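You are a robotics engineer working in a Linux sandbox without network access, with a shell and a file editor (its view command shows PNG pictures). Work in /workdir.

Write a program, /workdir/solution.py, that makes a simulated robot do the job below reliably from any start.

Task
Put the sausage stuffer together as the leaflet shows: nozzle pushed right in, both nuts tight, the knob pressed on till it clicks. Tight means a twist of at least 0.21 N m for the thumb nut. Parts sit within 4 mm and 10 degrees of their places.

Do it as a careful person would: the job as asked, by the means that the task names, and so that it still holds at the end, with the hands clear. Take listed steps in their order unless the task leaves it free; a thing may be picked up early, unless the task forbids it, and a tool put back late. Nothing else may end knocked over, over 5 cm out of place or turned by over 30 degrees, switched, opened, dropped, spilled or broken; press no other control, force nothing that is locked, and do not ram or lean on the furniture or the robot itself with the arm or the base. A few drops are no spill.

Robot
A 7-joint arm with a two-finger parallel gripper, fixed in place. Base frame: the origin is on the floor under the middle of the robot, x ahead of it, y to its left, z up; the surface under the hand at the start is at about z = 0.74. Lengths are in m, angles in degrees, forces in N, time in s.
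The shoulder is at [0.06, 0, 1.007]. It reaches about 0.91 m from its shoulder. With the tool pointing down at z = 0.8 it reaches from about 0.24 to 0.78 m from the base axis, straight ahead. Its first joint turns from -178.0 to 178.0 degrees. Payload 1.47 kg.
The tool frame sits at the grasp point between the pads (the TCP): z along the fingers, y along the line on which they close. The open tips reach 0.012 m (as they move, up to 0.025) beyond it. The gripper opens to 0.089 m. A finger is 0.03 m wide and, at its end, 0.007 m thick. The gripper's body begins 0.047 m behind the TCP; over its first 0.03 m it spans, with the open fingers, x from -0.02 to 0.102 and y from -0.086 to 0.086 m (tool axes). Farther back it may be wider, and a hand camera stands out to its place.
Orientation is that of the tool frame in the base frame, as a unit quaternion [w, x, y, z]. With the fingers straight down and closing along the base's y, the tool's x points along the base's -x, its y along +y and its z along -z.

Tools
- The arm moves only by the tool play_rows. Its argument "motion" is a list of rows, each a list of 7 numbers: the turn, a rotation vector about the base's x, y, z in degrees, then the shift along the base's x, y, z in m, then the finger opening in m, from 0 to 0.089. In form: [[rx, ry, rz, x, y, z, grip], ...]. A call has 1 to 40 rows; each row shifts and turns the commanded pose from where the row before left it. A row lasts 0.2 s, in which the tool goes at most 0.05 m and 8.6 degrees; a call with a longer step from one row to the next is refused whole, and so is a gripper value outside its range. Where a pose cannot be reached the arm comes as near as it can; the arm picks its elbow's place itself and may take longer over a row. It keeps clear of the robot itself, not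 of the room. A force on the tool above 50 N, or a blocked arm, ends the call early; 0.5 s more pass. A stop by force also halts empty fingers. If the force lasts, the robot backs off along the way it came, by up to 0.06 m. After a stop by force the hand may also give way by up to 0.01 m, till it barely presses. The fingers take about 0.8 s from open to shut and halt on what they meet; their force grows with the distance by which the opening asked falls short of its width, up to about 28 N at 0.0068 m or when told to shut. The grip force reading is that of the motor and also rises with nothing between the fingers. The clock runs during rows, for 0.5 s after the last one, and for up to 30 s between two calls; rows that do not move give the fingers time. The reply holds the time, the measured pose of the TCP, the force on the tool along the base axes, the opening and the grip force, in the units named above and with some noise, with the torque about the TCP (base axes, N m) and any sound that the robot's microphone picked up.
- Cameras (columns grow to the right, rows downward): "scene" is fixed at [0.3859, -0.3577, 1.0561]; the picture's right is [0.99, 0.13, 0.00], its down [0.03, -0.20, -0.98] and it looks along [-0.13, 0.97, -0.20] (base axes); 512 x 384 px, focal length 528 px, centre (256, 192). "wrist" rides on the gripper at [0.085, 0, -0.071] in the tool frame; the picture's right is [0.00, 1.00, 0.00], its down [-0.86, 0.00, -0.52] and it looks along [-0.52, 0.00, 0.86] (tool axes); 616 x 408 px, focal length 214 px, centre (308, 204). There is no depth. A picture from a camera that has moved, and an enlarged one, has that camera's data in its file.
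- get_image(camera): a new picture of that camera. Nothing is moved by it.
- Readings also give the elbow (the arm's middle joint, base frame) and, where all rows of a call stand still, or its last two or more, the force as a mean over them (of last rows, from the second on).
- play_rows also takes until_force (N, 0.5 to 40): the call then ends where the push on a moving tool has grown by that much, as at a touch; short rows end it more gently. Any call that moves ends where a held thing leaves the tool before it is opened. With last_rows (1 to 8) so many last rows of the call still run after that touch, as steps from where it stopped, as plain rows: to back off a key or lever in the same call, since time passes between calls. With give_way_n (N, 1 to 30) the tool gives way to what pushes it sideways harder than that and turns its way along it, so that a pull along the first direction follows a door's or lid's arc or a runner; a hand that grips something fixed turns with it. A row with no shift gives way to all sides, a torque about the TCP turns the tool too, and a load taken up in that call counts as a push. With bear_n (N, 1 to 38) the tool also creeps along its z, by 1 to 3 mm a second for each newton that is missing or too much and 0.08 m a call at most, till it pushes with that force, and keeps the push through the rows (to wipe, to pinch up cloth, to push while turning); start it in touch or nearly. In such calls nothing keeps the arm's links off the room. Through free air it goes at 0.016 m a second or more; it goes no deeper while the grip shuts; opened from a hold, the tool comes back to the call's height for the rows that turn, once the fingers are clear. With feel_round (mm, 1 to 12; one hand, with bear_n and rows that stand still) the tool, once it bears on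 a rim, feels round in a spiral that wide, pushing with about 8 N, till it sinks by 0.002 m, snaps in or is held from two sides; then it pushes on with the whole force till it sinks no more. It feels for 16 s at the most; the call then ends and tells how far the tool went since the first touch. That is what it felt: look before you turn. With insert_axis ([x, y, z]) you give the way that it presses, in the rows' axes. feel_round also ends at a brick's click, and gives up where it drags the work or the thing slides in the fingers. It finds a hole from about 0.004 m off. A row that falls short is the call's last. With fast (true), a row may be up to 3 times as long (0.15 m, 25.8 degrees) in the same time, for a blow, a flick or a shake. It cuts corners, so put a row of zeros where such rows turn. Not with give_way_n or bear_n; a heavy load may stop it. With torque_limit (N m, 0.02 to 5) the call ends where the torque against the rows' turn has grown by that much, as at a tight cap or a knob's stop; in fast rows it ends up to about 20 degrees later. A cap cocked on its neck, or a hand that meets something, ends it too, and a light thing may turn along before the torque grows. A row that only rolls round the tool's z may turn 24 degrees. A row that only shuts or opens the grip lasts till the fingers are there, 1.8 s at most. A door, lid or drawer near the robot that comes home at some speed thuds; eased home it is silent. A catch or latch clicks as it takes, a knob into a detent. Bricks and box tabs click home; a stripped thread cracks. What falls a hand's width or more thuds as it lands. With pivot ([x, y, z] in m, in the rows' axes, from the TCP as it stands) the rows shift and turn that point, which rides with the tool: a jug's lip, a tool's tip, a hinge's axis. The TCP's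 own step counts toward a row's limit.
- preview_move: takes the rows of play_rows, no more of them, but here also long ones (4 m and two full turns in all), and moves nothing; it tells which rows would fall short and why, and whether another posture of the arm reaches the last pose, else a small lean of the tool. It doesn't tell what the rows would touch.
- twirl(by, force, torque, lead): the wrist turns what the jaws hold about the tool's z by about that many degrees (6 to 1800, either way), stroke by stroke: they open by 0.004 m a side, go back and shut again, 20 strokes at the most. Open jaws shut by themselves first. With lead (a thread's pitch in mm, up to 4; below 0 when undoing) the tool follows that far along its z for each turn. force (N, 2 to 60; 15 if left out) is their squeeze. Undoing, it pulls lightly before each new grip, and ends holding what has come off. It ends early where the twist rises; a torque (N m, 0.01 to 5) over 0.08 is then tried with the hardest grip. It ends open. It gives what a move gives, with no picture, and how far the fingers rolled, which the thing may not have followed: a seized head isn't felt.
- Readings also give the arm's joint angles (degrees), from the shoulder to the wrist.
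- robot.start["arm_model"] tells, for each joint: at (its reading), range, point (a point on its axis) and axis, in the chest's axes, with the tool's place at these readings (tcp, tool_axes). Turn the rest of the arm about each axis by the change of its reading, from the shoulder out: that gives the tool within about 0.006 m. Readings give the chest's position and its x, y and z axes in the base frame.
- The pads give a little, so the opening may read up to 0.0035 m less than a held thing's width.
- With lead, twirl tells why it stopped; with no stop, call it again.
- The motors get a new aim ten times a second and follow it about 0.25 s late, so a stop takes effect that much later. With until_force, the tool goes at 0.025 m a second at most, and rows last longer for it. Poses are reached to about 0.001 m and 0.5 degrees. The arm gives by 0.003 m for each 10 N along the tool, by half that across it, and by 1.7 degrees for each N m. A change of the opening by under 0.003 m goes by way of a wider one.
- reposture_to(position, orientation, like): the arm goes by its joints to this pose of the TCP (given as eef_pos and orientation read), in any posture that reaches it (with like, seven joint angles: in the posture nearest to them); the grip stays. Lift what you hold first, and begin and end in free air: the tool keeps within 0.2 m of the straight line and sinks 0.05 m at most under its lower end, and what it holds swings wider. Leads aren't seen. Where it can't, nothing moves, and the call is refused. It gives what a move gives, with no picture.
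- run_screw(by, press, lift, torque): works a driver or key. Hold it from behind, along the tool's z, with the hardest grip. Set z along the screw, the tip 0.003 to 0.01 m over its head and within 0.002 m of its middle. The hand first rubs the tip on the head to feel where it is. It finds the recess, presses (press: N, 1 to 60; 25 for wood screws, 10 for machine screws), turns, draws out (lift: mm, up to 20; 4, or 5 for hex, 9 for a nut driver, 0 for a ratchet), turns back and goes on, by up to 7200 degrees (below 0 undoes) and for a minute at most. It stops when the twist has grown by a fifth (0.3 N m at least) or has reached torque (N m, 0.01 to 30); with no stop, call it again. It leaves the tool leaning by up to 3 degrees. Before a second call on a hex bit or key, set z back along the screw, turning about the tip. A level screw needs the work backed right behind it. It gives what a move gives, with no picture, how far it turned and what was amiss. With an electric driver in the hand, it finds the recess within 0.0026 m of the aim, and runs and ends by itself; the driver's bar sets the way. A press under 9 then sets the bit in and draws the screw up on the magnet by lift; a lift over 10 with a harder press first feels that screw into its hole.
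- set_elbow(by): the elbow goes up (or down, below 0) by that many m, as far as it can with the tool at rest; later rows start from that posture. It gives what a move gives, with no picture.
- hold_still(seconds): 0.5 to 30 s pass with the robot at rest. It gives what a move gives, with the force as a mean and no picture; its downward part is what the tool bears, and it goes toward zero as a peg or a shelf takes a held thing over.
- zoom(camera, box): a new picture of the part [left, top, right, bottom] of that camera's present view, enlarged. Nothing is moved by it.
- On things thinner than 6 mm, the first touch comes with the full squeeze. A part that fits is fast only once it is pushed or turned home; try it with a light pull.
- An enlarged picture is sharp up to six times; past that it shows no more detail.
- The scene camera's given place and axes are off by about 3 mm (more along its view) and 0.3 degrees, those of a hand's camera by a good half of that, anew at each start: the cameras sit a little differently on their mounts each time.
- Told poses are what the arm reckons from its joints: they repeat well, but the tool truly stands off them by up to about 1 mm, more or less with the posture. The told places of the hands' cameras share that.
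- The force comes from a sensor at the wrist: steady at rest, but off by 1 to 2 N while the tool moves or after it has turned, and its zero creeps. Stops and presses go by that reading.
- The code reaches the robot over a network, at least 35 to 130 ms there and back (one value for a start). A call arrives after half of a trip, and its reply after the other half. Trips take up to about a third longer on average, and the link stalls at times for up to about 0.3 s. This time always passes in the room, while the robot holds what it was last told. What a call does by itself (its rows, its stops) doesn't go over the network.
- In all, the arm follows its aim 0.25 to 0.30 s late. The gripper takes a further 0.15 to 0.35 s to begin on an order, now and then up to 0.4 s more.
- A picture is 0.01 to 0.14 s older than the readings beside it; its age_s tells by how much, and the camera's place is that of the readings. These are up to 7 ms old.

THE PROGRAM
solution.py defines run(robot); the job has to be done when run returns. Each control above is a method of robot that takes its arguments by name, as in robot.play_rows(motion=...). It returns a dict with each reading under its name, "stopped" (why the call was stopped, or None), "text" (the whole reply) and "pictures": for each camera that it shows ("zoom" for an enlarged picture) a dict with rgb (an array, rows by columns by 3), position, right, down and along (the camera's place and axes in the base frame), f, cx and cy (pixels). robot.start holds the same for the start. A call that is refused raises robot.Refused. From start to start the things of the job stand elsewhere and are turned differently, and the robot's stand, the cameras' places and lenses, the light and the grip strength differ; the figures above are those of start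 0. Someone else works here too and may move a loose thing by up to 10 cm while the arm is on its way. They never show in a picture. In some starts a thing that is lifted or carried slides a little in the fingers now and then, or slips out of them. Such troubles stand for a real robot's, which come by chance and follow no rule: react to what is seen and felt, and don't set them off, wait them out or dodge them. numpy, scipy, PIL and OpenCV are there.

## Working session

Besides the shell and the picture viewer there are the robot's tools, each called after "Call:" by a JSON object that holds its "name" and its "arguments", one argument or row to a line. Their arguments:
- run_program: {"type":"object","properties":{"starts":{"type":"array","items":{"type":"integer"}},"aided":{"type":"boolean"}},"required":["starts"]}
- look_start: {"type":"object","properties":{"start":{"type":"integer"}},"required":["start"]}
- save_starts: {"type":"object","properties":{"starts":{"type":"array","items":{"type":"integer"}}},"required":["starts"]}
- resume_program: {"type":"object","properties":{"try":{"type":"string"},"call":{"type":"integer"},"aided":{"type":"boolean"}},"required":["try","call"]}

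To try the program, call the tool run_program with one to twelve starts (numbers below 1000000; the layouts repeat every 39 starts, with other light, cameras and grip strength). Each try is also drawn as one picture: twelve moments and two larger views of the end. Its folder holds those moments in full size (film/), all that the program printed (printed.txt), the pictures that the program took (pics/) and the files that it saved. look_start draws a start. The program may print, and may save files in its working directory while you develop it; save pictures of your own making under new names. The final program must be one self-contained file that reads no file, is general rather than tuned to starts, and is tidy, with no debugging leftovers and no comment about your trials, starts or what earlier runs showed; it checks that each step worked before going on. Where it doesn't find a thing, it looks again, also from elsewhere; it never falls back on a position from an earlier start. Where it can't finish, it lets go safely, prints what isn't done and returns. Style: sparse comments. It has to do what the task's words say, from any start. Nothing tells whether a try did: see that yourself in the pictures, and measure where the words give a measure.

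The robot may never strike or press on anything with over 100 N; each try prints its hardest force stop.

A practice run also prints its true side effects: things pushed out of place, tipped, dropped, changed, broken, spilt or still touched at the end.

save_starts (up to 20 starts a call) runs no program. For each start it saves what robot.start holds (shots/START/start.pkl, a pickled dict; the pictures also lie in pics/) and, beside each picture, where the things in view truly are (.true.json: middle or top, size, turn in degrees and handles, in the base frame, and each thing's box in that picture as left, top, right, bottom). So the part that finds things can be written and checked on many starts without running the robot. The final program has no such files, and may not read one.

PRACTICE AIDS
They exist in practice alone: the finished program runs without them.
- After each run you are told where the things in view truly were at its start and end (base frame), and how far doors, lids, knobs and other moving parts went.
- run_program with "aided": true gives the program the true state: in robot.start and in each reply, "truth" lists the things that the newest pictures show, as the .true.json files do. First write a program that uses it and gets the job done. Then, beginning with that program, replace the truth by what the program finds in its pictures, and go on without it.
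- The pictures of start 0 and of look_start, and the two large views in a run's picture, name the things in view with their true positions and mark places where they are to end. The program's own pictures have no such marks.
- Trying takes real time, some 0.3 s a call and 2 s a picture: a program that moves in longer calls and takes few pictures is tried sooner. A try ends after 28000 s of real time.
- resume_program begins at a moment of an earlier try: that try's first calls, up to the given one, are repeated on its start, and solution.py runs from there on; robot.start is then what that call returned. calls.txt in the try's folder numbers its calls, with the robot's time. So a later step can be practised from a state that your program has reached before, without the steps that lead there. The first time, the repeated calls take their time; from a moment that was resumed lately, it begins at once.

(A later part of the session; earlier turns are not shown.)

```bash
cd /workdir && ls && cat build.sh && wc -l src/* && cat src/d_bench.py
```

```text
__pycache__
build.sh
dimfit.py
e1.py
e2.py
e2b.py
e3.py
e3h.py
e4.py
e5.py
e6.py
e7.py
e8.py
ed.py
lib0.py
mont.py
pics
pr.sh
rect.py
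runs
shots
show.py
solution.py
src
start0
t.py
t_by.py
t_cal.py
t_cam.py
t_dbg.py
t_hand.py
t_hold.py
t_imp.py
t_loc.py
t_low.py
t_low2.py
t_low3.py
t_ly.py
t_ly2.py
t_ly3.py
t_plan.py
t_rec.py
t_rim.py
t_stat.py
t_study.py
t_survey.py
t_ver.py
tmp
tr.py
vt.py
#!/bin/sh
# sh build.sh [dev] [extra.py]; without dev, the log(...) and report(...) lines are dropped
cd /workdir
if [ "$1" = dev ]; then cat src/[a-y]_*.py > solution.py; [ -n "$2" ] && cat "$2" >> solution.py; cat src/z_dev.py >> solution.py
else cat src/[a-y]_*.py | grep -v '^ *\(log\|report\)(' > solution.py; fi
python3 -m py_compile solution.py && wc -l solution.py
  298 src/a_geometry.py
  222 src/b_vision.py
  180 src/c_arm.py
  216 src/d_bench.py
  292 src/e_plan.py
  527 src/f_job.py
   47 src/z_dev.py
 1782 total


# ---------------------------------------------------------------- what is on the bench

HINT, FOUND, CERTAIN = 0.25, 0.42, 0.68
TILE = 0.08
ON_BENCH = (0, 0, 6, 6 * MM, 6 * MM, 0)
ANY_WAY = (8, 8, 8, 6 * MM, 6 * MM, 6 * MM)


class Part(Thing):
    """A piece of the stuffer.

    width and held: its size across, and the stretches of its z axis, where the fingers may hold it (mm).
    tilts: the slopes of its z axis on which it can rest, the usual one first.
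    spins: the turns about its z axis that look different; bulk: what stays the same through them.
    steepest: the greatest slope that it may take when it leans on something.
    """

    def __init__(self, name, shape, colour, width=0, held=(), tilts=(0,), spins=(0,), bulk=None, oblong=False, steepest=160):
        super().__init__(name, shape)
        self.bulk = bulk or shape
        self.colour, self.width, self.held = colour, width * MM, np.array(held) * MM
        self.tilts, self.spins, self.oblong = tilts, spins, oblong
        self.leanings = [tilt for tilt in np.arange(22.5, steepest, 22.5) if abs(np.subtract(tilts, tilt)).min() > 8]
        self.enough = FOUND if colour == STEEL else 0.55
        self.grain = np.clip(self.radius / 14, 2.5 * MM, 6 * MM)
        self.seat = None
        self.views, self.missed_grips = [], []

    @property
    def tilt(self):
        return angle_between(self.pose[:3, 2], Z)

    @property
    def resting_tilt(self):
        return min(self.tilts, key=lambda tilt: abs(tilt - self.tilt))

    @property
    def level(self):
        return abs(self.pose[2, 2]) > 0.999

    def rotations(self, tilt):
        if tilt % 180 == 0:
            azimuths = np.arange(0, 180, 7.5) if self.oblong else [0]
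        else:
            azimuths = np.arange(0, 360, 10 if self.radius > 0.03 else 20)
        return [turn(Z * azimuth) @ turn(X * tilt) for azimuth in azimuths]


class Bench:
    """The board and the parts, as last seen."""

    def __init__(self):
        self.board, self.cradle = Thing('board', BOARD), Thing('cradle', CRADLE)
        self.frame = Part('frame', FRAME, RED, spins=(0, 180), oblong=True, steepest=0)
        self.barrel = Part('barrel', BARREL, STEEL, 57.6, [(70, 110), (45, 85)], (0, 90), range(0, 360, 6), TUBE)
        self.nozzle = Part('nozzle', NOZZLE, WHITE, 19, [(58, 88), (46, 76), (40, 70), (28, 58), (34, 64)], (90, 94))
        self.piston = Part('piston', PISTON, WHITE, 12, [(112, 152), (50, 90)], (0, 97))
        self.crossbar = Part('crossbar', CROSSBAR, RED, 30, [(0, 13)], oblong=True, steepest=100)
        self.nuts = [Part(name, NUT, BLACK, 30, [(7.5, 18)], (0, 90, 47, 180)) for name in ('first nut', 'second nut')]
        self.ring = Part('stop ring', RING, YELLOW, 24, [(0, 18)], (0, 90), steepest=90)
        self.knob = Part('knob', KNOB, WHITE, 42, [(18, 28)], (0, 57, 180, 90))
        self.parts = [self.frame, self.crossbar, self.barrel, self.piston, self.nozzle, self.knob, self.ring, *self.nuts]

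    def others(self, *skipped):
        return [part for part in (*self.parts, self.cradle) if part.pose is not None and part not in skipped]

    def loose(self, *skipped):
        return [part for part in self.parts[1:] if part.pose is not None and not part.seat and part not in skipped]

    def built(self):
        return [part for part in self.parts if part.seat]

    def support(self, points, margin=0, base=True):
        """The height of the table, the board or the frame's base under each point."""
        height = np.full(points.shape[:-1], TABLE_TOP)
        for slab, size in ((self.board, (0.44, 0.15)), (self.frame, (0.09, 0.05)))[:1 + base]:
            if slab.pose is not None:
                height += 14 * MM * (abs(apply(inverse(slab.pose), points)[..., :2]) < np.add(size, margin)).all(-1)
        return height

    def ground(self, points, margin=0):
        """Like support, but with the leaflet that leans behind the board."""
        x, y, _ = np.moveaxis(apply(inverse(self.board.pose), points), -1, 0)
        leaflet = np.minimum(TABLE_TOP + 1.4 * (y + margin - 0.165), 1.01) * (abs(x) < 0.3 + margin)
        return np.maximum(self.support(points, margin), leaflet)

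    def rise(self, bodies, obstacles, aside, under):
        """How far the bodies must go up to stand clear above the ground and the obstacles."""
        points = np.concatenate([body.points for body in bodies])
        need = (self.ground(points, min(aside, under)) + under - points[:, 2]).max()
        cloud = np.concatenate([points[:0]] + [thing.points for thing in obstacles])
        cloud = cloud[((cloud > points.min(0) - aside - 0.03) & (cloud < points.max(0) + [aside, aside, 1])).all(1)]
        solids = np.concatenate([body.solids for body in bodies])
        margins = aside * np.hypot(solids[..., :1], solids[..., 1:2]) + under * abs(solids[..., 2:3])
        enter, leave = crossing(solids, cloud, Z, margins)
        return np.max(-enter[enter < leave], initial=need)

    def find_board(self, views):
        """Finds the board as the rectangle of its size that takes in the most blue."""
        cell, count = 0.01, 240
        x, y = (np.indices((count, count))[::-1] - count // 2) * cell
        spots = np.c_[x.ravel(), y.ravel(), np.full(x.size, BOARD_TOP)]
        blue, seen = np.zeros((2, len(spots)), bool)
        for view in views:
            shown = view.shows(spots, [])
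            blue |= shown & (view.read(1, View.BINS + BLUE, spots) > 0.8)
            seen |= shown
        evidence = (1.3 * blue - 0.3 * seen).reshape(x.shape)
        best = 0.08 / cell ** 2, None
        for angle in range(0, 180, 2):
            rotation = cv2.getRotationMatrix2D((count // 2, count // 2), angle, 1)
            merit = cv2.boxFilter(cv2.warpAffine(evidence, rotation, x.shape), -1, (89, 31), normalize=False)
            _, top, _, corner = cv2.minMaxLoc(merit)
            if top > best[0]:
                best = top, turn(Z * angle) @ shift([*(np.array(corner) - count // 2) * cell, BOARD_TOP])
        if best[1] is None:
            return False
        self.board.pose = best[1] @ turn(Z * 180 * (best[1][:3, 1] @ best[1][:3, 3] < 0))
        fit(self.board, views, self.others(), (0, 0, 3, 0.03, 0.03, 0), (30 * MM, 15 * MM, 6 * MM, 3 * MM))
        return True

    def tiles(self, part, views):
        """The middles of the squares of the bench that show the part's colour, the likeliest first."""
        count = round(TILE / (4 * MM))
        x, y = np.meshgrid((np.arange(13 * count) + 0.5) / count - 6.5, (np.arange(5 * count) + 0.5) / count - 2.5)
        height = 0.07 if part.colour == STEEL else 0.014
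        spots = apply(self.board.pose, np.c_[x.ravel() * TILE, y.ravel() * TILE, np.full(x.size, height)])
        total, seen_by = np.zeros(len(spots)), np.full(len(spots), 0.2)
        others = [other for other in self.others(part) if other is not self.cradle and other.colour == part.colour]
        for view in views:
            seen = np.concatenate([view.shows(row, others) for row in np.array_split(spots, len(x))])
            level = view.level(4 * MM, np.linalg.norm(view.eye - self.board.centre))
            colour = view.read(level, View.BINS + part.colour, spots)
            total += seen * (ramp(colour, 0.6, 1) if part.colour == STEEL else colour)
            seen_by += seen
        share = cv2.blur((total / seen_by).reshape(x.shape), (3, 3))
        size = int(np.sort(np.ptp(part.shape.points, axis=0))[1] / (4 * MM)) + 4
        merit = share - 0.7 * cv2.morphologyEx(share, cv2.MORPH_OPEN, np.ones((size, size)))
        merit = merit.reshape(5, count, 13, count).max((1, 3)).ravel()
        middles = spots.reshape(5, count, 13, count, 3).mean((1, 3)).reshape(-1, 3)
        return [middles[i] for i in np.argsort(-merit) if merit[i] > 0.1]

    def score(self, part, views, pose=None, grain=1.5 * MM):
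        scores, share = likeness(part.shape, part.pose if pose is None else pose, views, self.others(part), grain)
        return scores[0], share

    def sharpen(self, part, views, level):
        """Fits a roughly placed part to the pictures; level keeps it standing on what is under it."""
        others = self.others(part)
        slack = ON_BENCH if level else ANY_WAY
        bulk = Thing(part.name, part.bulk, part.pose)
        fit(bulk, views, others, slack, (2 * part.grain, part.grain, 1.5 * MM))
        flips = (0, 180) if part.bulk is not part.shape and not level else (0,)
        poses = [bulk.pose @ turn(Z * spin) @ turn(X * flip, bulk.middle) for spin in part.spins for flip in flips]
        poses = [pose for pose in poses if apply(pose, part.shape.points)[:, 2].min() > bulk.points[:, 2].min() - 3 * MM]
        part.pose = max(poses, key=lambda pose: len(poses) > 1 and
                        likeness(part.shape, pose, views, others, 1.5 * MM, most=600)[0][0])
        fit(part, views, others, slack)

    def overlaps(self, part):
        points = thin(part.points, 200)
        gaps = [other.gaps(points) for other in self.others(part)]
        return any((gap < MM).mean() > 0.35 or (gap < -5 * MM).mean() > 0.03 for gap in gaps)

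    def on_board(self, part):
        return np.allclose(self.support(part.points, base=part is not self.frame), BOARD_TOP)

    def plausible(self, part):
        """Whether the part, as placed, rests on something and clear of the others."""
        x, y, _ = apply(inverse(self.board.pose), part.centre)
        sunk = (self.support(part.points, -4 * MM, part is not self.frame) - part.points[:, 2]).max()
        return abs(x) < 0.5 and -0.175 < y < 0.19 and abs(sunk) < 8 * MM and not self.overlaps(part)

    def match(self, part, views, spot, span, tilts):
        """The best score and pose for the part in a square round the spot, resting at one of the tilts."""
        steps = np.linspace(-span / 2, span / 2, int(span / part.grain) + 2)
        shifts = np.array([(x, y, 0) for x in steps for y in steps]) @ self.board.pose[:3, :3].T
        spot = np.r_[spot[:2], BOARD_TOP]
        views = [view for view in views if view.shows(spot + thin(shifts, 20), []).any()]
        others, guesses, found = self.others(part), [], [(0, None)]
        for tilt in tilts:
            for rotation in part.rotations(tilt):
                pose = shift(spot) @ rotation @ shift(-part.bulk.bounds[0])
                edges = apply(pose, part.bulk.edges[:, 0])
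                foot = edges[edges[:, 2] < edges[:, 2].min() + MM].mean(0)
                pose = raised(pose, BOARD_TOP - edges[:, 2].min())
                shifts[:, 2] = self.support(foot + shifts, 5 * MM, part is not self.frame) - BOARD_TOP
                scores, _ = likeness(part.bulk, pose, views, others, part.grain, shifts, 50)
                peaks = scores == cv2.dilate(scores.reshape(len(steps), -1), np.ones((3, 3))).ravel()
                guesses += [(scores[i], tilt, shift(shifts[i]) @ pose) for i in np.nonzero(peaks & (scores > HINT))[0]]
        guesses.sort(key=lambda guess: -guess[0])
        for rough, tilt, pose in [guess for tilt in tilts for guess in [g for g in guesses if g[1] == tilt][:3]]:
            if rough > 0.7 * guesses[0][0]:
                part.pose = pose
                self.sharpen(part, views, tilt % 180 == 0)
                if self.plausible(part):
                    score, share = self.score(part, views)
                    odd = int(tilt != part.tilts[0]) + int(not self.on_board(part))
                    found.append((score * ramp(share, 0.15, 0.6) - 0.05 * odd, part.pose))
        part.pose = None
        return max(found, key=lambda entry: entry[0])

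    def search(self, part, views):
        """Scores and poses at which the pictures may show the part: the likeliest first, odd ways of lying last."""
        part.pose = None
        spots, found = self.tiles(part, views), []
        for tilts, least in ((part.tilts[:1], part.enough), (part.tilts[1:], part.enough), (part.leanings, HINT)):
            for spot in spots:
                found.append(self.match(part, views, spot, TILE, tilts))
                if found[-1][0] > CERTAIN:
                    yield found.pop()
            found.sort(key=lambda entry: entry[0])
            while found and found[-1][0] > least:
                yield found.pop()
```

```bash
cd /workdir && cat src/b_vision.py && cat t_dbg.py t_study.py
```

```text
# ---------------------------------------------------------------- pictures

FINE = (3 * MM, 1.5 * MM, 0.8 * MM)
COARSE = (7 * MM, *FINE)


def ramp(value, zero, one):
    return np.clip((value - zero) / (one - zero), 0, 1)


def camera_pose(picture):
    pose = shift(picture['position'])
    pose[:3, :3] = Rotation.from_matrix(np.c_[picture['right'], picture['down'], picture['along']]).as_matrix()
    return pose


class View:
    """One picture with its camera. mount is the camera's pose in the tool frame."""
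    BINS = 8

    def __init__(self, picture, mount, hand):
        self.rgb = picture['rgb'].astype(np.float32)
        self.mount, self.hand = mount, hand
        self.f, self.middle = picture['f'], np.array([picture['cx'], picture['cy']])
        self.size = np.array(self.rgb.shape[1::-1])
        red, green, blue = cv2.blur(self.rgb, (5, 5)).transpose(2, 0, 1)
        board = (blue > 1.6 * red + 5) & (blue > 1.15 * green)
        self.rgb /= np.percentile(blue[board], 60) if board.mean() > 0.02 else 140
        self._levels, self._maps = {}, {}

    @property
    def pose(self):
        return self.hand.pose @ self.mount

    @property
    def eye(self):
        return self.pose[:3, 3]

    def project(self, points):
        local = apply(inverse(self.pose), points)
        depth = np.maximum(local[..., 2], 1e-3)
        return self.middle + self.f * local[..., :2] / depth[..., None], depth

    def shows(self, points, others):
        """Which points lie in the picture, clear of the hand and the other things."""
        pixels, _ = self.project(points)
        seen = ((pixels > 3) & (pixels < self.size - 3)).all(1)
        if seen.any():
            middle = points[seen].mean(0)
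            extent = np.linalg.norm(points[seen] - middle, axis=1).max()
            way = self.eye - middle
            for other in [self.hand, *others]:
                share = np.clip((other.centre - middle) @ way / (way @ way), 0, 1)
                if np.linalg.norm(middle + share * way - other.centre) < other.radius + extent:
                    margin = 0.7 * MM if other is self.hand else -0.1 * MM
                    seen[seen] = ~blocked(other.solids, points[seen], self.eye, margin)
        return seen

    def level(self, grain, depth):
        """The number of halvings after which a pixel is about grain wide at this depth."""
        return int(np.clip(np.round(np.log2(grain * self.f / depth)), 0, 4))

    def image(self, level):
        if level not in self._levels:
            small = cv2.resize(self.rgb, None, fx=0.5 ** level, fy=0.5 ** level, interpolation=cv2.INTER_AREA)
            self._levels[level] = cv2.GaussianBlur(small, (0, 0), 0.7)
        return self._levels[level]

    def maps(self, level):
        """Per pixel, from 0 to 1: an edge in each of BINS directions, then each colour."""
        if level not in self._maps:
            image = self.image(level)
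            gx, gy = (cv2.Sobel(np.sqrt(image + 0.02), cv2.CV_32F, *order) / 8 for order in ((1, 0), (0, 1)))
            slopes = [np.linalg.norm(gx * np.cos(a) + gy * np.sin(a), axis=2)
                      for a in np.arange(self.BINS, dtype=np.float32) * np.pi / self.BINS]
            steepest = cv2.dilate(np.max(slopes, 0), np.ones((5, 5)))
            edges = [ramp(slopes[i] - slopes[i - self.BINS // 2], 0.004, 0.022) * ramp(slopes[i] / (steepest + 1e-6), 0.15, 0.6)
                     for i in range(self.BINS)]
            r, g, b = image.transpose(2, 0, 1)
            top, low = image.max(2), image.min(2)
            red = ramp((r - np.maximum(g, b)) / (top + 0.1), 0.1, 0.28)
            yellow = ramp((np.minimum(r, g) - b) / (top + 0.1), 0.14, 0.3) * ramp(g / (r + 0.01), 0.45, 0.6)
            blue = ramp((b - r) / (top + 0.1), 0.25, 0.42)
            plain = (1 - red) * (1 - yellow) * (1 - blue)
            colours = [red * (1 - yellow), yellow, plain * ramp(top, 0.95, 0.72), plain * ramp(low, 0.45, 0.75),
                       0.6 + 0.4 * plain, blue]
            self._maps[level] = np.array(edges + colours, np.float32)
        return self._maps[level]

    def read(self, level, layers, points):
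        maps = self.maps(level)
        pixels = (self.project(points)[0] * 0.5 ** level).astype(int)
        return maps[layers, pixels[..., 1].clip(0, maps.shape[1] - 1), pixels[..., 0].clip(0, maps.shape[2] - 1)]

    def edge_points(self, shape, pose, others, contours=False, most=900):
        """The shape's visible edge points, their normals in the picture, and the share in view."""
        rows = shape.outline(apply(inverse(pose), self.eye))
        rows = thin(rows[rows[:, 6] > 0] if contours else rows, most)
        points, tangents = apply(pose, rows[:, :3]), rows[:, 3:6] @ pose[:3, :3].T
        seen = self.shows(points, others)
        points, tangents = points[seen], tangents[seen]
        along = unit(self.project(points + tangents * 1e-4)[0] - self.project(points)[0])
        return points, along[:, ::-1] * [1, -1], seen.sum() / max(len(seen), 1)

    def edge_offsets(self, points, normals, reach):
        """How far along its normal the picture's edge lies from each point, and how clear it is."""
        pixels, depth = self.project(points)
        level = self.level(reach / 5, np.median(depth))
        step = np.maximum(reach / 5 * self.f / depth * 0.5 ** level, 0.45)
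        steps = np.arange(-8, 9)
        line = pixels[:, None] * 0.5 ** level - 0.5 + (normals * step[:, None])[:, None] * steps[:, None]
        aside = (normals[:, ::-1] * [1, -1] * step[:, None])[:, None]
        profile = sum(cv2.remap(self.image(level), (line + k * aside).astype(np.float32), None, cv2.INTER_LINEAR,
                                borderMode=cv2.BORDER_REPLICATE) for k in (-1.5, 0, 1.5)) / 3
        profile = np.sqrt(profile + 0.02)
        slope = np.linalg.norm(profile[:, 2:] - profile[:, :-2], axis=2) / (2 * step[:, None])
        left, here, right = slope[:, :-2], slope[:, 1:-1], slope[:, 2:]
        merit = np.sqrt(here) * np.exp(-(steps[2:-2] / 6) ** 2) * ((here >= left) & (here > right))
        best = np.arange(len(points)), merit.argmax(1)
        fine = 0.5 * (left[best] - right[best]) / np.minimum(left[best] - 2 * here[best] + right[best], -1e-9)
        offset = (steps[2:-2][best[1]] + fine.clip(-1, 1)) * step * 2 ** level * depth / self.f
        return offset, ramp(here[best], 0.004, 0.025) * (merit[best] > 0)


def likeness(shape, pose, views, others, grain, shifts=np.zeros((1, 3)), most=90):
    """How well the pictures show the shape at each shift from pose (0 to 1), and how much is in view."""
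    total, weight, best_share = np.zeros(len(shifts)), 0, 0
    for view in views:
        points, normals, share = view.edge_points(shape, pose, others, True, most)
        face = shape.face(apply(inverse(pose), view.eye), 50)
        spots = apply(pose, face[:, :3])
        seen = view.shows(spots, others)
        if len(points) < 6 or seen.sum() < 2:
            continue
        depth = np.median(view.project(points)[1])
        level = view.level(max(grain, 0.006 * depth), depth)
        bins = np.round(bearing(normals) / 180 * View.BINS).astype(int) % View.BINS
        edges = view.read(level, bins, points + shifts[:, None]).mean(1)
        colours = view.read(level, View.BINS + face[seen, 3].astype(int), spots[seen] + shifts[:, None]).mean(1)
        total += share * edges * colours
        weight += share
        best_share = max(best_share, share)
    return total / max(weight, 1e-9), best_share


def fit(thing, views, others, slack, reaches=FINE, axes=np.eye(3), riders=(), calibrate=False):
    """Moves the thing, and the riders with it, onto its edges in the pictures.

    slack: how far it may be off, as turns (degrees) about and shifts along the three axes.
    With calibrate, the mount of the pictures' camera is fitted too.
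    """
    slack = np.r_[np.radians(slack[:3]), slack[3:], np.array([0.005] * 3 + [0.003] * 3) * calibrate]
    group, moved = [thing, *riders], np.zeros(12)
    for reach in np.repeat(reaches, 2):
        rows, offsets, weights = [], [], []
        for view, member in product(views, group):
            hiders = [other for other in {*others, *group} if other is not member]
            points, normals, _ = view.edge_points(member.shape, member.pose, hiders)
            if len(points) < 6:
                continue
            offset, clear = view.edge_offsets(points, normals, reach)
            local = apply(inverse(view.pose), points)
            push = np.c_[normals, -(normals * local[:, :2]).sum(1) / local[:, 2]]
            world = push @ view.pose[:3, :3].T
            rows.append(np.c_[np.cross(points - thing.centre, world) @ axes, world @ axes, -np.cross(local, push), -push])
            offsets.append(offset)
            weights.append(clear / (0.6 * MM + local[:, 2] / view.f) ** 2)
        if not rows:
            return
        rows, offsets, weights = np.concatenate(rows) * slack, np.concatenate(offsets), np.concatenate(weights)
        step = np.zeros(12)
        for _ in range(5):
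            weighted = rows.T * weights / (1 + ((offsets - rows @ step) / (reach / 3)) ** 2)
            step = np.linalg.solve(weighted @ rows + np.eye(12), weighted @ offsets - moved)
        moved += step
        spin, slide, camera_spin, camera_slide = (step * slack).reshape(4, 3)
        motion = shift(axes @ slide) @ turn(np.degrees(axes @ spin), thing.centre)
        for member in group:
            member.pose = motion @ member.pose
        if calibrate:
            views[0].mount[:] = views[0].mount @ shift(camera_slide) @ turn(np.degrees(camera_spin))


class Imprint:
    """The edges of a held part just where a picture showed them, by which to follow it if it slides."""

    def __init__(self, part, view):
        points, normals, _ = view.edge_points(part.shape, part.pose, [])
        across = normals @ view.pose[:3, :2].T
        for reach in FINE[1:]:
            offsets, clear = view.edge_offsets(points, normals, reach)
            points = points + across * offsets[:, None]
        tangents = np.cross(across, view.pose[:3, 2]) @ part.pose[:3, :3]
        self.rows = np.c_[apply(inverse(part.pose), points), tangents, clear][clear > 0.6]
        self.bounds, self.solids = part.shape.bounds, part.shape.solids

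    def outline(self, _eye):
        return self.rows

    def support(self, pose, view):
        """The share of the edges that the picture shows at this pose."""
        points, normals, _ = view.edge_points(self, pose, [])
        if len(points) < 6:
            return 0
        offsets, clear = view.edge_offsets(points, normals, FINE[-1])
        near = abs(offsets) < 0.2 * MM + 0.0012 * view.project(points)[1]
        return np.average(near & (clear > 0.2), weights=normals[:, 1] ** 2 + 0.05)

    def track(self, pose, view):
        """The part's pose, changed only if the picture clearly shows it elsewhere."""
        best = self.support(pose, view), pose
        if best[0] < 0.6:
            needed, tool = best[0] + 0.2, view.hand.pose
            for drop, spin in product((0, 3, -3, 6, 10, 15), (0, 8, -8)):
                guess = Thing('held', self, shift(-Z * drop * MM) @ turn(tool[:3, 1] * spin, tool[:3, 3]) @ pose)
                fit(guess, [view], [], (1, 6, 1, 3 * MM, 0.4 * MM, 4 * MM), axes=tool[:3, :3])
                support = self.support(guess.pose, view)
                if support > max(needed, best[0] + 0.02):
                    best = support, guess.pose
        return best[1]
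from t_study import *
run,name,n1,n2=sys.argv[1:5]; run='runs/'+run
fs=[f'{run}/v{int(n):03d}.pkl' for n in (n1,n2)]
b,tr=scene(run,fs[-1]); vs=[loadview(f) for f in fs]; p=[p for p in b.parts if p.name.endswith(name)][0]
t=[t for v in vs for t in v.truth if t['name'].split()[-1]==name][0]; print(t['centre'],t['tilt'],t['yaw'])
sh=Bench.sharpen
def sh2(self,part,views,level):
    a=part.pose; r=likeness(part.bulk,a,views,self.others(part),part.grain,most=50)[0][0]; sh(self,part,views,level)
    print('guess tilt %.0f rough %.2f err'%(angle_between(a[:3,2],Z),r),np.round((apply(a,part.middle)-t['centre'])*1000),'-> tilt %.0f'%part.tilt,np.round((part.centre-t['centre'])*1000),'plaus',self.plausible(part),'score %.2f %.2f'%self.score(part,views))
Bench.sharpen=sh2
for d in ([0.008,-0.008,0],[-0.003,0.002,0]):
    sc,p.pose=b.match(p,vs,np.array(t['centre'])+d,10*p.grain,(*p.tilts,*p.leanings)); print('=>',sc)
mont([draw(v,[p],1) for v in vs],'tmp/a.png',2,1)
# replay all study pairs of some runs offline against the truth
from vt import *
import re, multiprocessing as mp
log=lambda *a:None
def scene(run,f):
    b=Bench(); tr={}; fs=[g for g in sorted(glob.glob(f'{run}/v*.pkl'))]
    for g in [g for g in fs if g<=f][-14:]+[f]:
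        for t in pickle.load(open(g,'rb'))['truth'] or []: tr[t['name']]=t
    for g in fs[:8]:
        for t in pickle.load(open(g,'rb'))['truth'] or []: tr.setdefault(t['name'],t)
    for t in tr.values():
        n=t['name'].split()[-1]
        if n in ('board','frame','piston','barrel','crossbar') and t['tilt']<3: getattr(b,n).pose=from_truth(t).pose
    if b.board.pose is None: b.board.pose=b.frame.pose@shift([0,-0.03,0])
    if b.board.pose[:3,1]@b.board.pose[:3,3]<0: b.board.pose=b.board.pose@turn(Z*180)
    return b,tr
def cases(run):
    pics=[]; out=[]; seen=[]
    for l in open(run+'/log.txt'):
        m=re.match(r'\s+#(\d+) pic .*study',l)
        if m: pics.append(f'{run}/v{int(m[1]):03d}.pkl')
        m=re.match(r'\s+@ (.*) studied (\S+)',l)
        if m: out.append((run,m[1],pics[-2:],m[2]))
    return out
def one(c):
    run,name,fs,old=c; b,tr=scene(run,fs[-1]); vs=[loadview(f) for f in fs]; p=[p for p in b.parts if p.name==name][0]
    # the spot that was looked at
    o=[v.eye for v in vs]; d=[unit(v.pose[:3,:3]@np.r_[(v.size/2-v.middle)/v.f,1]) for v in vs]
    c=np.mean([v.hand.pose[:3,3] for v in vs],0)
    A=sum(np.eye(3)-np.outer(x,x) for x in d); c2=np.linalg.solve(A,sum((np.eye(3)-np.outer(x,x))@e for x,e in zip(d,o)))
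    if np.linalg.norm((c2-c)[:2])>0.03: c=c2
    ts=[t for v in vs for t in v.truth if t['name'].split()[-1]==name.split()[-1]]
    t=min(ts,key=lambda t:np.linalg.norm((t['centre']-c)[:2]),default=None)
    near=t is not None and np.linalg.norm((t['centre']-c)[:2])<0.035
    if near and np.linalg.norm((t['centre']-c)[:2])>0.015: c=np.array(t['centre'])+[0.008,-0.008,0]
    t0=time.time(); sc,p.pose=b.match(p,vs,c,10*p.grain,(*p.tilts,*p.leanings))
    err=np.linalg.norm(p.centre-t['centre'])*1000 if p.pose is not None and t else 999
    good=(err<5 and abs(p.tilt-t['tilt'])<8 or err<5 and 'ring' in name and abs(180-p.tilt-t['tilt'])<8) and sc>p.enough if near else sc<p.enough or err<5
    return good,f"{fs[0][5:]} {name} near={near} old={old} new={sc:.2f} err={err:.0f} tilt={p.tilt if p.pose is not None else -1:.0f}/{t and t['tilt']} {time.time()-t0:.0f}s"
if __name__=='__main__':
    cs=[c for r in sys.argv[1:] for c in cases(r.rstrip('/'))]; n=0
    with mp.Pool(2) as pool:
        for good,m in pool.imap(one,cs):
            n+=good
            if not good: print('BAD',m,flush=True)
    print(n,len(cs))
```

```bash
cd /workdir && cat src/f_job.py
```

```text
# ---------------------------------------------------------------- the job

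TIGHTENING = 0.3
THREAD_PITCH = 1.25
TWIRL_SIDE = 120


class Job:
    def __init__(self, robot):
        self.arm, self.bench = Arm(robot), Bench()
        self.planner = Planner(self.bench)
        self.load = None        # the part in the fingers
        self.hold = None        # its pose in the tool frame
        self.imprint = None     # how it looked when it was gripped
        self.frame_lost = True

    # ------------------------------------------------------------ moving

    def route(self, start, goal):
        if self.load:
            return self.planner.route(start, goal, self.load.width, self.load, self.hold, thorough=True)
        return self.planner.route(start, goal, self.arm.opening, lowest=CRUISE)

    def home(self, pose):
        return self.planner.home(pose, apply(self.hold, self.load.shape.points)[:, 2].max() if self.load else 0)

    def go(self, goal):
        """Takes the hand toward goal, straight or else high over everything; True if it arrived."""
        arm = self.arm
        legs = [self.route(arm.aim, goal)]
        if None in legs:
            stops = arm.aim, self.home(arm.aim), self.home(goal), goal
            legs = [self.route(*ends) for ends in zip(stops, stops[1:])]
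        if None in legs:
            raise Upset('there is no free way')
        arm.follow(sum(legs, []), 0.025 if self.load else 0.045, rest=1)
        return np.linalg.norm(difference(arm.pose, goal)[1]) < 6 * MM

    def travel(self, goal):
        """Goes to goal. If the elbow has wandered to the side, it is first brought back up in free air."""
        arm = self.arm
        if (self.load or abs(arm.reading['joint angles'][2]) < 75) and self.go(goal):
            return
        home = self.home(arm.aim)
        self.go(home)
        arm.repose(home)
        if not self.go(goal):
            raise Upset('the hand did not arrive')

    def withdraw(self):
        """Sets down what the fingers still hold, opens them a little and goes straight up."""
        arm = self.arm
        if self.load:
            self.load.pose = self.load = None
            with suppress(Upset):
                arm.feel(Z * (TABLE_TOP - arm.aim[2, 3]))
        if arm.opening == 0:
            with suppress(Upset):
                arm.grip(arm.width + 0.012)
        with suppress(Upset):
            rises = np.arange(0, CLEAR - arm.aim[2, 3], 0.005)
            arm.nudge(Z * max((rise for rise in rises if posture(raised(arm.aim, rise))[1] < 1), default=0), 0.02)

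    # ------------------------------------------------------------ looking

    def views_round(self, points, margin, sides):
        """Pictures of the points from above, with the camera on each of these sides."""
        arm, views = self.arm, []
        for side in sorted(sides, reverse=bool(station(arm.aim)[3] > 0)):
            self.travel(self.planner.lookout(np.reshape(points, (-1, 3)).mean(0), CRUISE, side))
            if arm.opening < WIDE_OPEN:
                arm.grip(WIDE_OPEN)
            views.append(arm.look(points, margin))
        return views

    def overlook(self, x, height, turned):
        """Takes the camera over the board, x from its middle."""
        board = self.bench.board.pose
        spot = apply(board, np.array([x, -0.04, 0]))
        side = wrap(bearing(board[:3, 1]) - bearing(spot - SHOULDER))
        self.travel(self.planner.lookout(spot, height, np.clip(side + turned, -130, 130), 15))

    def find_board(self):
        arm = self.arm
        arm.repose(self.planner.lookout(arm.pose[:3, 3], 1.08, 0))
        views = [arm.wrist_view, arm.scene_view]
        for direction in (0, 60, -60):
            if self.bench.find_board(views):
                return
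            arm.repose(self.planner.lookout(SHOULDER + heading(direction) * 0.45, 1.12, 0, 15))
            views.append(arm.look())
        if not self.bench.find_board(views):
            raise Failure('the board is not to be seen')

    def find_frame(self):
        """Finds the frame and, while it is bare, calibrates the hand's camera on it."""
        bench, frame = self.bench, self.bench.frame
        for part in (frame, *bench.built()):
            part.pose = None
        for x in (0, -0.15, 0.15):
            self.overlook(x, 1.05, 0)
            views = [self.arm.look()]
            bench.find_board(views)
            score, pose = next(bench.search(frame, views), (0, None))
            if score > FOUND:
                break
        else:
            raise Failure('the frame is not to be seen')
        frame.pose = pose
        views = self.views_round(frame.points, 0, (-110, 0, 110))
        bench.sharpen(frame, views, True)
        fit(frame, views, [], ON_BENCH, COARSE, calibrate=not bench.built())
        for part in bench.built():
            part.pose = part.seat.pose
        self.frame_lost = bench.score(frame, views)[0] < FOUND
        report(frame, f'found {bench.score(frame, views)[0]:.2f} mount {np.round(views[0].mount[:3, 3] * 1000, 1)}')
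        if self.frame_lost:
            raise Upset('the frame is not where it was')

    def locate(self, wary):
        """Searches the bench, from more and more sides, for whatever is lost."""
        arm, bench = self.arm, self.bench
        if bench.board.pose is None:
            self.find_board()
        if self.frame_lost:
            self.find_frame()
        for height, turned, stops in ((1.05, 0, (0.25, 0, -0.25)), (1.0, 70, (-0.3, -0.1, 0.1, 0.3)),
                                      (1.0, -70, (0.3, 0.1, -0.1, -0.3))):
            if all(part.pose is not None for part in bench.parts):
                return
            views = []
            for x in stops:
                self.overlook(x, height, turned)
                corners = [(x + dx, dy, dz) for dx in (-0.22, 0.22) for dy in (-0.19, 0.16) for dz in (0, 0.08)]
                views.append(arm.look(apply(bench.board.pose, np.array(corners))))
            fit(bench.board, views, bench.others(), (0, 0, 1, 0.01, 0.01, 0), COARSE)
            for part in bench.parts:
                if part.pose is None:
                    self.identify(part, views, wary or part is bench.barrel)
            if bench.cradle.pose is None and bench.nozzle.pose is not None:
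                nozzle = bench.nozzle.pose
                bench.cradle.pose = shift(nozzle[:3, 3]) @ turn(Z * (facing(nozzle) + 90)) @ turn(X * 90)
        lost = [part.name for part in bench.parts if part.pose is None]
        if lost:
            raise Failure('not to be seen: ' + ', '.join(lost))

    def identify(self, part, views, wary):
        studied = []
        for score, pose in self.bench.search(part, views):
            part.pose, part.views = pose, []
            report(part, f'candidate {score:.2f}')
            if score > 0.6 and abs(part.tilt - part.tilts[0]) < 5 and self.bench.on_board(part) and not wary:
                return
            if all(np.linalg.norm(part.centre - centre) > 0.015 for centre in studied):
                studied.append(part.centre)
                if self.study(part) or len(studied) == 5:
                    return
            part.pose = None

    def study(self, part):
        """Works out from two sides how the part lies; False if it is not there."""
        bench, centre = self.bench, apply(part.pose, part.bulk.bounds[0])
        part.views = self.views_round(centre, part.radius + 0.02, (-80, 80))
        score, part.pose = bench.match(part, part.views, centre, 10 * part.grain, (*part.tilts, *part.leanings))
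        if part.pose is not None and part.level:
            flat, flat_score = part.pose, bench.score(part, part.views)[0]
            fit(part, part.views, bench.others(part), ANY_WAY, COARSE)
            gain = bench.score(part, part.views)[0] - flat_score
            log('   free fit', round(gain, 2), round(part.tilt, 1))
            score, part.pose = (score + gain, part.pose) if gain > 0.08 and not part.level else (score, flat)
        report(part, f'studied {score:.2f}')
        if score < part.enough:
            part.pose = None
        return part.pose is not None

    def refit(self, part):
        """Corrects a loose part's pose by a close picture."""
        bench, before = self.bench, part.pose
        view = self.arm.look(part.points, 4 * MM)
        fit(part, [view] if part.level else [*part.views, view], bench.others(part),
            ON_BENCH if part.level else ANY_WAY, COARSE)
        moved = np.linalg.norm(part.centre - apply(before, part.middle))
        report(part, f'refit {bench.score(part, [view])[0]:.2f} moved {moved * 1000:.1f}')
        if bench.score(part, [view])[0] < np.interp(moved / MM, (2, 6, 8), (HINT, FOUND, 1)) and not self.study(part):
            raise Upset(f'the {part.name} is not where it was')

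    def check_surroundings(self, part):
        """Makes sure that the things round the part still stand where they were seen."""
        bench, view = self.bench, self.arm.look()
        for other in (bench.frame, *bench.loose(part)):
            score, share = bench.score(other, [view], grain=4 * MM)
            if np.linalg.norm(other.centre - part.centre) < 0.25 and share > 0.6 and score < HINT:
                log('   missing', other.name, round(score, 2), round(share, 2))
                self.frame_lost = other is bench.frame
                if self.frame_lost or not self.study(other):
                    raise Upset(f'the {other.name} is not where it was')

    def refit_assembly(self, views):
        """Corrects the pose of all that is built so far."""
        bench, frame = self.bench, self.bench.frame
        if bench.score(frame, views)[1] < 0.1:
            return
        fit(frame, views, bench.others(), (0, 0, 2, 3 * MM, 3 * MM, 0),
            riders=[part for part in bench.built() if part is not bench.nozzle])
        score, share = bench.score(frame, views)
        report(frame, f'assembly {score:.2f} {share:.2f}')
        if share > 0.4 and score < HINT:
            self.frame_lost = True
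            raise Upset('the frame is not where it was')

    def look_at_load(self):
        self.load.pose = self.arm.pose @ self.hold
        return self.arm.look(self.load.points, 0.012)

    def check_hold(self):
        """Follows the part if it has slid in the fingers."""
        arm, load = self.arm, self.load
        if arm.width < load.width - 6 * MM:
            raise Slip(f'the {load.name} is out of the fingers')
        view = self.look_at_load()
        load.pose = self.imprint.track(load.pose, view)
        log('   hold', load.name, round(self.imprint.support(load.pose, view), 2), *[np.round(v * k, 1) for v, k in zip(difference(self.hold, inverse(arm.pose) @ load.pose), (1, 1000))])
        report(load, 'held')
        self.hold = inverse(arm.pose) @ load.pose

    # ------------------------------------------------------------ handling

    def choose(self, part, seats):
        """A plan to bring the part to a seat, after moving aside what stands in the way."""
        planner, tool = self.planner, self.arm.aim
        chosen = planner.plan(part, seats, tool)
        blockers = sorted(self.bench.loose(part), key=lambda other: -np.linalg.norm(other.centre - part.centre))
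        if not chosen and planner.feasible(part, seats, tool, blockers):
            for other in list(blockers):
                if planner.feasible(part, seats, tool, [blocker for blocker in blockers if blocker is not other]):
                    blockers.remove(other)
            for other in blockers:
                self.park(other, [part])
            chosen = planner.plan(part, seats, tool)
        if not chosen:
            self.dislodge(part)
            raise Upset(f'the {part.name} could not be taken where it lay')
        return chosen

    def dislodge(self, part):
        """Drags the part into the open under the finger tips, if it can. Afterwards it has to be found anew."""
        arm, drag = self.arm, self.planner.drag(part)
        if drag:
            start, by = drag
            arm.grip(0)
            self.travel(self.planner.hover(part, start, 0))
            if arm.feel(difference(arm.aim, start)[1] - Z * 5 * MM, 4, 0.002):
                arm.follow([arm.aim] * 3 + [shift(by) @ arm.aim], 0.004, bear_n=TOUCH, until_force=2.5 * TOUCH)
            arm.nudge(Z * 0.04)
        part.pose = None

    def take(self, part, seats):
        """Grips the part in a way that suits one of the seats, and returns that seat."""
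        arm, planner = self.arm, self.planner
        plan = self.choose(part, seats)
        for approach in range(4):
            arm.opening = min(arm.opening, plan.opening)
            self.travel(planner.hover(part, plan.pick, plan.opening))
            if arm.opening < plan.opening:
                arm.grip(plan.opening)
            self.refit(part)
            if approach == 0:
                self.check_surroundings(part)
            plan = self.choose(part, seats)
            hover = planner.hover(part, plan.pick, plan.opening)
            spin, slide = difference(arm.aim, hover)
            if np.linalg.norm(slide) < 0.01 and np.linalg.norm(spin) < 8:
                break
        else:
            raise Upset(f'the {part.name} does not keep still')
        arm.opening = plan.opening
        arm.follow([hover], 0.015, rest=2)
        part.missed_grips.append(plan.pick)
        if arm.feel(difference(hover, plan.pick)[1]) and arm.pose[2, 3] > plan.pick[2, 3] + 2 * MM:
            part.pose = None
            raise Upset(f'the fingers met something on the way to the {part.name}')
        arm.grip(0)
        if abs(arm.width - part.width) > 4 * MM:
            part.pose = None
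            raise Upset(f'the fingers missed the {part.name}')
        self.load, self.hold = part, self.centred(part, inverse(arm.pose) @ part.pose)
        part.views, part.missed_grips = [], []
        self.imprint = Imprint(part, self.look_at_load())
        report(part, f'gripped, {len(self.imprint.rows)} edges')
        return plan.seat

    @staticmethod
    def centred(part, hold):
        """The part's pose in the tool frame once the pads have squared it up."""
        middle = Z * np.clip(apply(inverse(hold), Z * 0.01)[2], part.held.min(), part.held.max())
        for axis in (2, 0)[:1 + part.oblong]:
            squared = swing(hold[:3, axis], hold[:3, axis] * [1, 0, 1])
            hold = shift(apply(hold, middle)) @ squared @ shift(-apply(hold, middle)) @ hold
        return shift(-Y * apply(hold, middle)[1]) @ hold

    def entry(self, seat, gap):
        """The tool pose with the load that far before the seat's mouth."""
        return shift(seat.way * (seat.depth + gap)) @ seat.pose @ inverse(self.hold)

    def offset(self, seat):
        return difference(seat.pose, self.arm.pose @ self.hold)[1]

    def shortfall(self, seat):
        return self.offset(seat) @ seat.way

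    def over(self, seat):
        return np.linalg.norm(np.cross(self.offset(seat), seat.way)) < 8 * MM

    def lift(self, seat):
        """Takes the load up a little or, if it is at the seat, squares it up and draws it back."""
        arm, load = self.arm, self.load
        if not self.over(seat):
            return arm.nudge(Z * 0.03, 0.008)
        pose = arm.pose @ self.hold
        squared = swing(pose[:3, 2], seat.pose[:3, 2])[:3, :3] @ pose[:3, :3]
        cocked = np.radians(angle_between(pose[:3, 2], seat.pose[:3, 2]))
        if seat.depth and 0.03 < cocked < 0.4:
            pose[:3, :3], pose[:3, 3] = squared, pose[:3, 3] + seat.way * cocked * np.hypot(*load.shape.points.T[:2]).max()
            arm.follow([pose @ inverse(self.hold)], 0.001, until_force=2 * TOUCH)
        if arm.feel(seat.way * max(seat.depth + 0.015 - self.shortfall(seat), 0.005), 2 * TOUCH):
            raise Jam(f'the {load.name} is stuck')

    def slide_in(self, seat):
        """Pushes the load toward its seat, feeling round for the way in wherever it catches."""
        arm, caught = self.arm, np.inf
        while True:
            arm.feel(-seat.way * (self.shortfall(seat) + 6 * MM), stride=0.002 if seat.way[2] > 0.9 else 0.001)
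            log('   short', self.load.name, round(self.shortfall(seat) * 1000, 1))
            if not seat.depth or not 2.5 * MM < self.shortfall(seat) < caught - 2 * MM:
                return
            caught = self.shortfall(seat)
            arm.play(np.zeros((2, 6)), bear_n=10, feel_round=3, insert_axis=(-seat.way).tolist())

    def insert(self, seat):
        """Brings the load to the seat and puts it in."""
        arm, bench = self.arm, self.bench
        self.travel(self.entry(seat, 0.015))
        for _ in range(3):
            self.check_hold()
            if seat.depth:
                views = [arm.look(apply(seat.pose, Z * seat.depth), max(self.load.radius, 0.05))]
                self.refit_assembly(views)
                if seat.base is not bench.frame:
                    fit(seat.base, views, bench.others(), (0, 0, 0, 0.5 * MM, 0.5 * MM, 0), FINE[1:])
                report(seat.base, 'as base')
            arm.place_exactly(self.entry(seat, 0.004 if seat.depth else 0.01))
            self.slide_in(seat)
            if self.shortfall(seat) > 2.5 * MM:
                self.check_hold()
            if self.shortfall(seat) < (3 * MM if seat.depth else 8 * MM):
                return
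            self.lift(seat)
        raise Upset(f'the {self.load.name} does not go in')

    def release(self):
        arm, part, others = self.arm, self.load, self.bench.others(self.load)
        part.pose, self.load = arm.pose @ self.hold, None
        arm.grip(self.planner.room([arm.pose], part.width, others)[1] or part.width + 0.01)
        top = max(thing.points[:, 2].max() for thing in (part, *others)
                  if np.linalg.norm((thing.centre - part.centre)[:2]) < 0.01)
        arm.nudge(Z * (top + 0.015 - arm.hand.points[:, 2].min()))

    def carry(self, part, seats):
        """Moves the part to one of the seats and returns that seat. If it cannot, it puts the part back."""
        seat, board = self.take(part, seats), self.bench.board
        origin = Seat(board, inverse(board.pose) @ part.pose)
        try:
            self.lift(seat)
            self.check_hold()
            self.insert(seat)
        except Slip:
            part.pose = self.load = None
            if not seat.depth or not self.over(seat):
                raise
            self.withdraw()
            part.pose = seat.pose
            return seat
        except Jam as jam:
            print(f'letting go: {jam}')
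        except Upset:
            self.lift(seat)
            self.insert(origin)
            self.release()
            self.settle(part, origin)
            raise
        self.release()
        return seat

    def bring(self, part, seats):
        """Carries the part to a seat, by way of another spot if no one grip will do."""
        if not self.planner.feasible(part, seats, self.arm.aim, self.bench.loose(part)):
            self.settle(part, self.carry(part, self.planner.stages(part, seats, self.arm.aim)))
        return self.carry(part, seats)

    def settle(self, part, seat):
        """Sees how a part that was set down on the board has come to rest."""
        part.pose = seat.pose
        if part.level and part is not self.bench.barrel:
            self.refit(part)
        elif not self.study(part):
            raise Upset(f'the {part.name} is not where it was put')

    def park(self, part, avoid=()):
        self.settle(part, self.carry(part, self.planner.parking(part, part.resting_tilt, avoid)))

    def make_room(self, part, seat):
        """Moves away the parts that could not be taken any more with this one in its seat."""
        bench = self.bench
        built = [*bench.others(*bench.loose()), Thing(part.name, part.shape, seat.pose)]
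        for other in bench.loose(part):
            if np.linalg.norm(other.centre - bench.frame.centre) < 0.22 and not self.planner.within_grasp(other, built):
                self.park(other)

    # ------------------------------------------------------------ the steps

    def verify(self, part, seat):
        """Checks from two sides that the part sits in its seat, and counts it as built in."""
        bench = self.bench
        views = part.views = self.views_round(part.points, 0.02, (-110, 110))
        self.refit_assembly(views)
        others, shifts = bench.others(part), np.outer(np.arange(-4 * MM, seat.depth + 4 * MM, MM), seat.way)
        scores, _ = likeness(part.shape, seat.pose, views, others, 1.5 * MM, shifts, 300)
        guesses = [Thing(part.name, part.shape, pose) for pose in (part.pose, shift(shifts[scores.argmax()]) @ seat.pose)]
        for guess in guesses:
            fit(guess, views, others, ANY_WAY, COARSE)
        part.pose = max((guess.pose for guess in guesses), key=lambda pose: bench.score(part, views, pose)[0])
        spin, slide = difference(seat.pose, part.pose)
        log('   verify', part.name, np.round(spin, 1), np.round(slide * 1000, 1), round(bench.score(part, views)[0], 2))
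        report(part, 'verified')
        if bench.score(part, views)[0] < 0.8 * FOUND:
            part.pose = part.seat = None
            raise Upset(f'the {part.name} is not to be seen in its place')
        if slide @ seat.way > 2.5 * MM or angle_between(part.pose[:3, 2], seat.way) > 8 \
                or part is bench.barrel and abs(spin[2]) > 2.5:
            raise Upset(f'the {part.name} does not sit right')
        if seat.way[2] > 0.9:
            part.pose = seat.pose
            fit(part, views, others, (0, 0, 4, 2 * MM, 2 * MM, 0))
            report(part, 'seated')
        part.seat = seat

    def install(self, part, seat):
        self.make_room(part, seat)
        for tilt, beyond in ((90, 120), (0, 10)):
            if part.tilts[0] == 0 and part.tilt > beyond:
                self.settle(part, self.bring(part, self.planner.parking(part, tilt)))
        self.verify(part, self.bring(part, [seat]))

    def screw_on(self, nut, x):
        arm, frame = self.arm, self.bench.frame
        if not nut.seat:
            self.install(nut, Seat(frame, shift([x, 0, 146 * MM]), 7 * MM))
        spot = apply(frame.pose, np.array([x, 0, 170 * MM]))
        arm.opening = nut.width + 0.014
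        self.travel(tool_pose(spot + Z * 0.035, bearing(spot - SHOULDER) + TWIRL_SIDE))
        if arm.feel(-Z * 0.035):
            raise Upset(f'the fingers met something on the way to the {nut.name}')
        for _ in range(6):
            arm.call('twirl', by=1800, force=15, torque=TIGHTENING, lead=THREAD_PITCH)
            tight = 'rose to the torque' in arm.reading['text']
            arm.unwind(np.r_[arm.pose[:2, 3], spot[2]], TWIRL_SIDE)
            if tight:
                break
        arm.nudge(Z * 0.04)
        self.verify(nut, Seat(frame, shift([x, 0, 138 * MM]), 15 * MM))
        if not tight:
            raise Upset(f'the {nut.name} does not come tight')

    def press_on(self, knob):
        arm = self.arm
        if not knob.seat:
            arm.clicked = False
            self.install(knob, Seat(self.bench.piston, shift(Z * 157 * MM), 10 * MM))
        for force in (15, 25, 35):
            if not arm.clicked:
                top = apply(knob.pose, Z * 34 * MM)
                self.travel(tool_pose(top + Z * 0.045, bearing(top - SHOULDER)))
                arm.grip(0)
                arm.feel(-Z * 0.04, force, 0.001)
                arm.nudge(Z * 0.03)
        if not arm.clicked:
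            raise Failure('the knob does not click')

    def steps(self):
        bench = self.bench
        frame, barrel, piston = bench.frame, bench.barrel, bench.piston
        return [
            ('barrel in the frame', self.install, barrel, Seat(frame, shift(Z * 14 * MM), 14 * MM, (0,))),
            ('nozzle pushed in', self.install, bench.nozzle, Seat(barrel, OUTLET @ shift(Z * 33.5 * MM), 18 * MM, (0,))),
            ('piston in the barrel', self.install, piston, Seat(barrel, shift(Z * 4 * MM), 106 * MM)),
            ('crossbar on the posts', self.install, bench.crossbar, Seat(frame, shift(Z * 125 * MM), 60 * MM, (0, 180))),
            ('first nut tight', self.screw_on, bench.nuts[0], POST_X),
            ('second nut tight', self.screw_on, bench.nuts[1], -POST_X),
            ('stop ring on the rod', self.install, bench.ring, Seat(piston, shift(Z * 120 * MM), 47 * MM)),
            ('knob clicked on', self.press_on, bench.knob),
        ]

    def attempt(self, step, *arguments):
        for tries in range(8):
            try:
                self.locate(wary=tries > 0)
                return step(*arguments)
            except Upset as upset:
                print(f'trying again: {upset}')
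                self.withdraw()
        raise Failure('a step went wrong too often')


def run(robot):
    job = Job(robot)
    steps = job.steps()
    try:
        while steps:
            log('STEP', steps[0][0])
            job.attempt(*steps[0][1:])
            steps.pop(0)
        print('The stuffer is put together.')
    except (Failure, robot.Refused) as reason:
        print(f'Stopped: {reason}. Not done: ' + ', '.join(step[0] for step in steps))
    job.withdraw()
```

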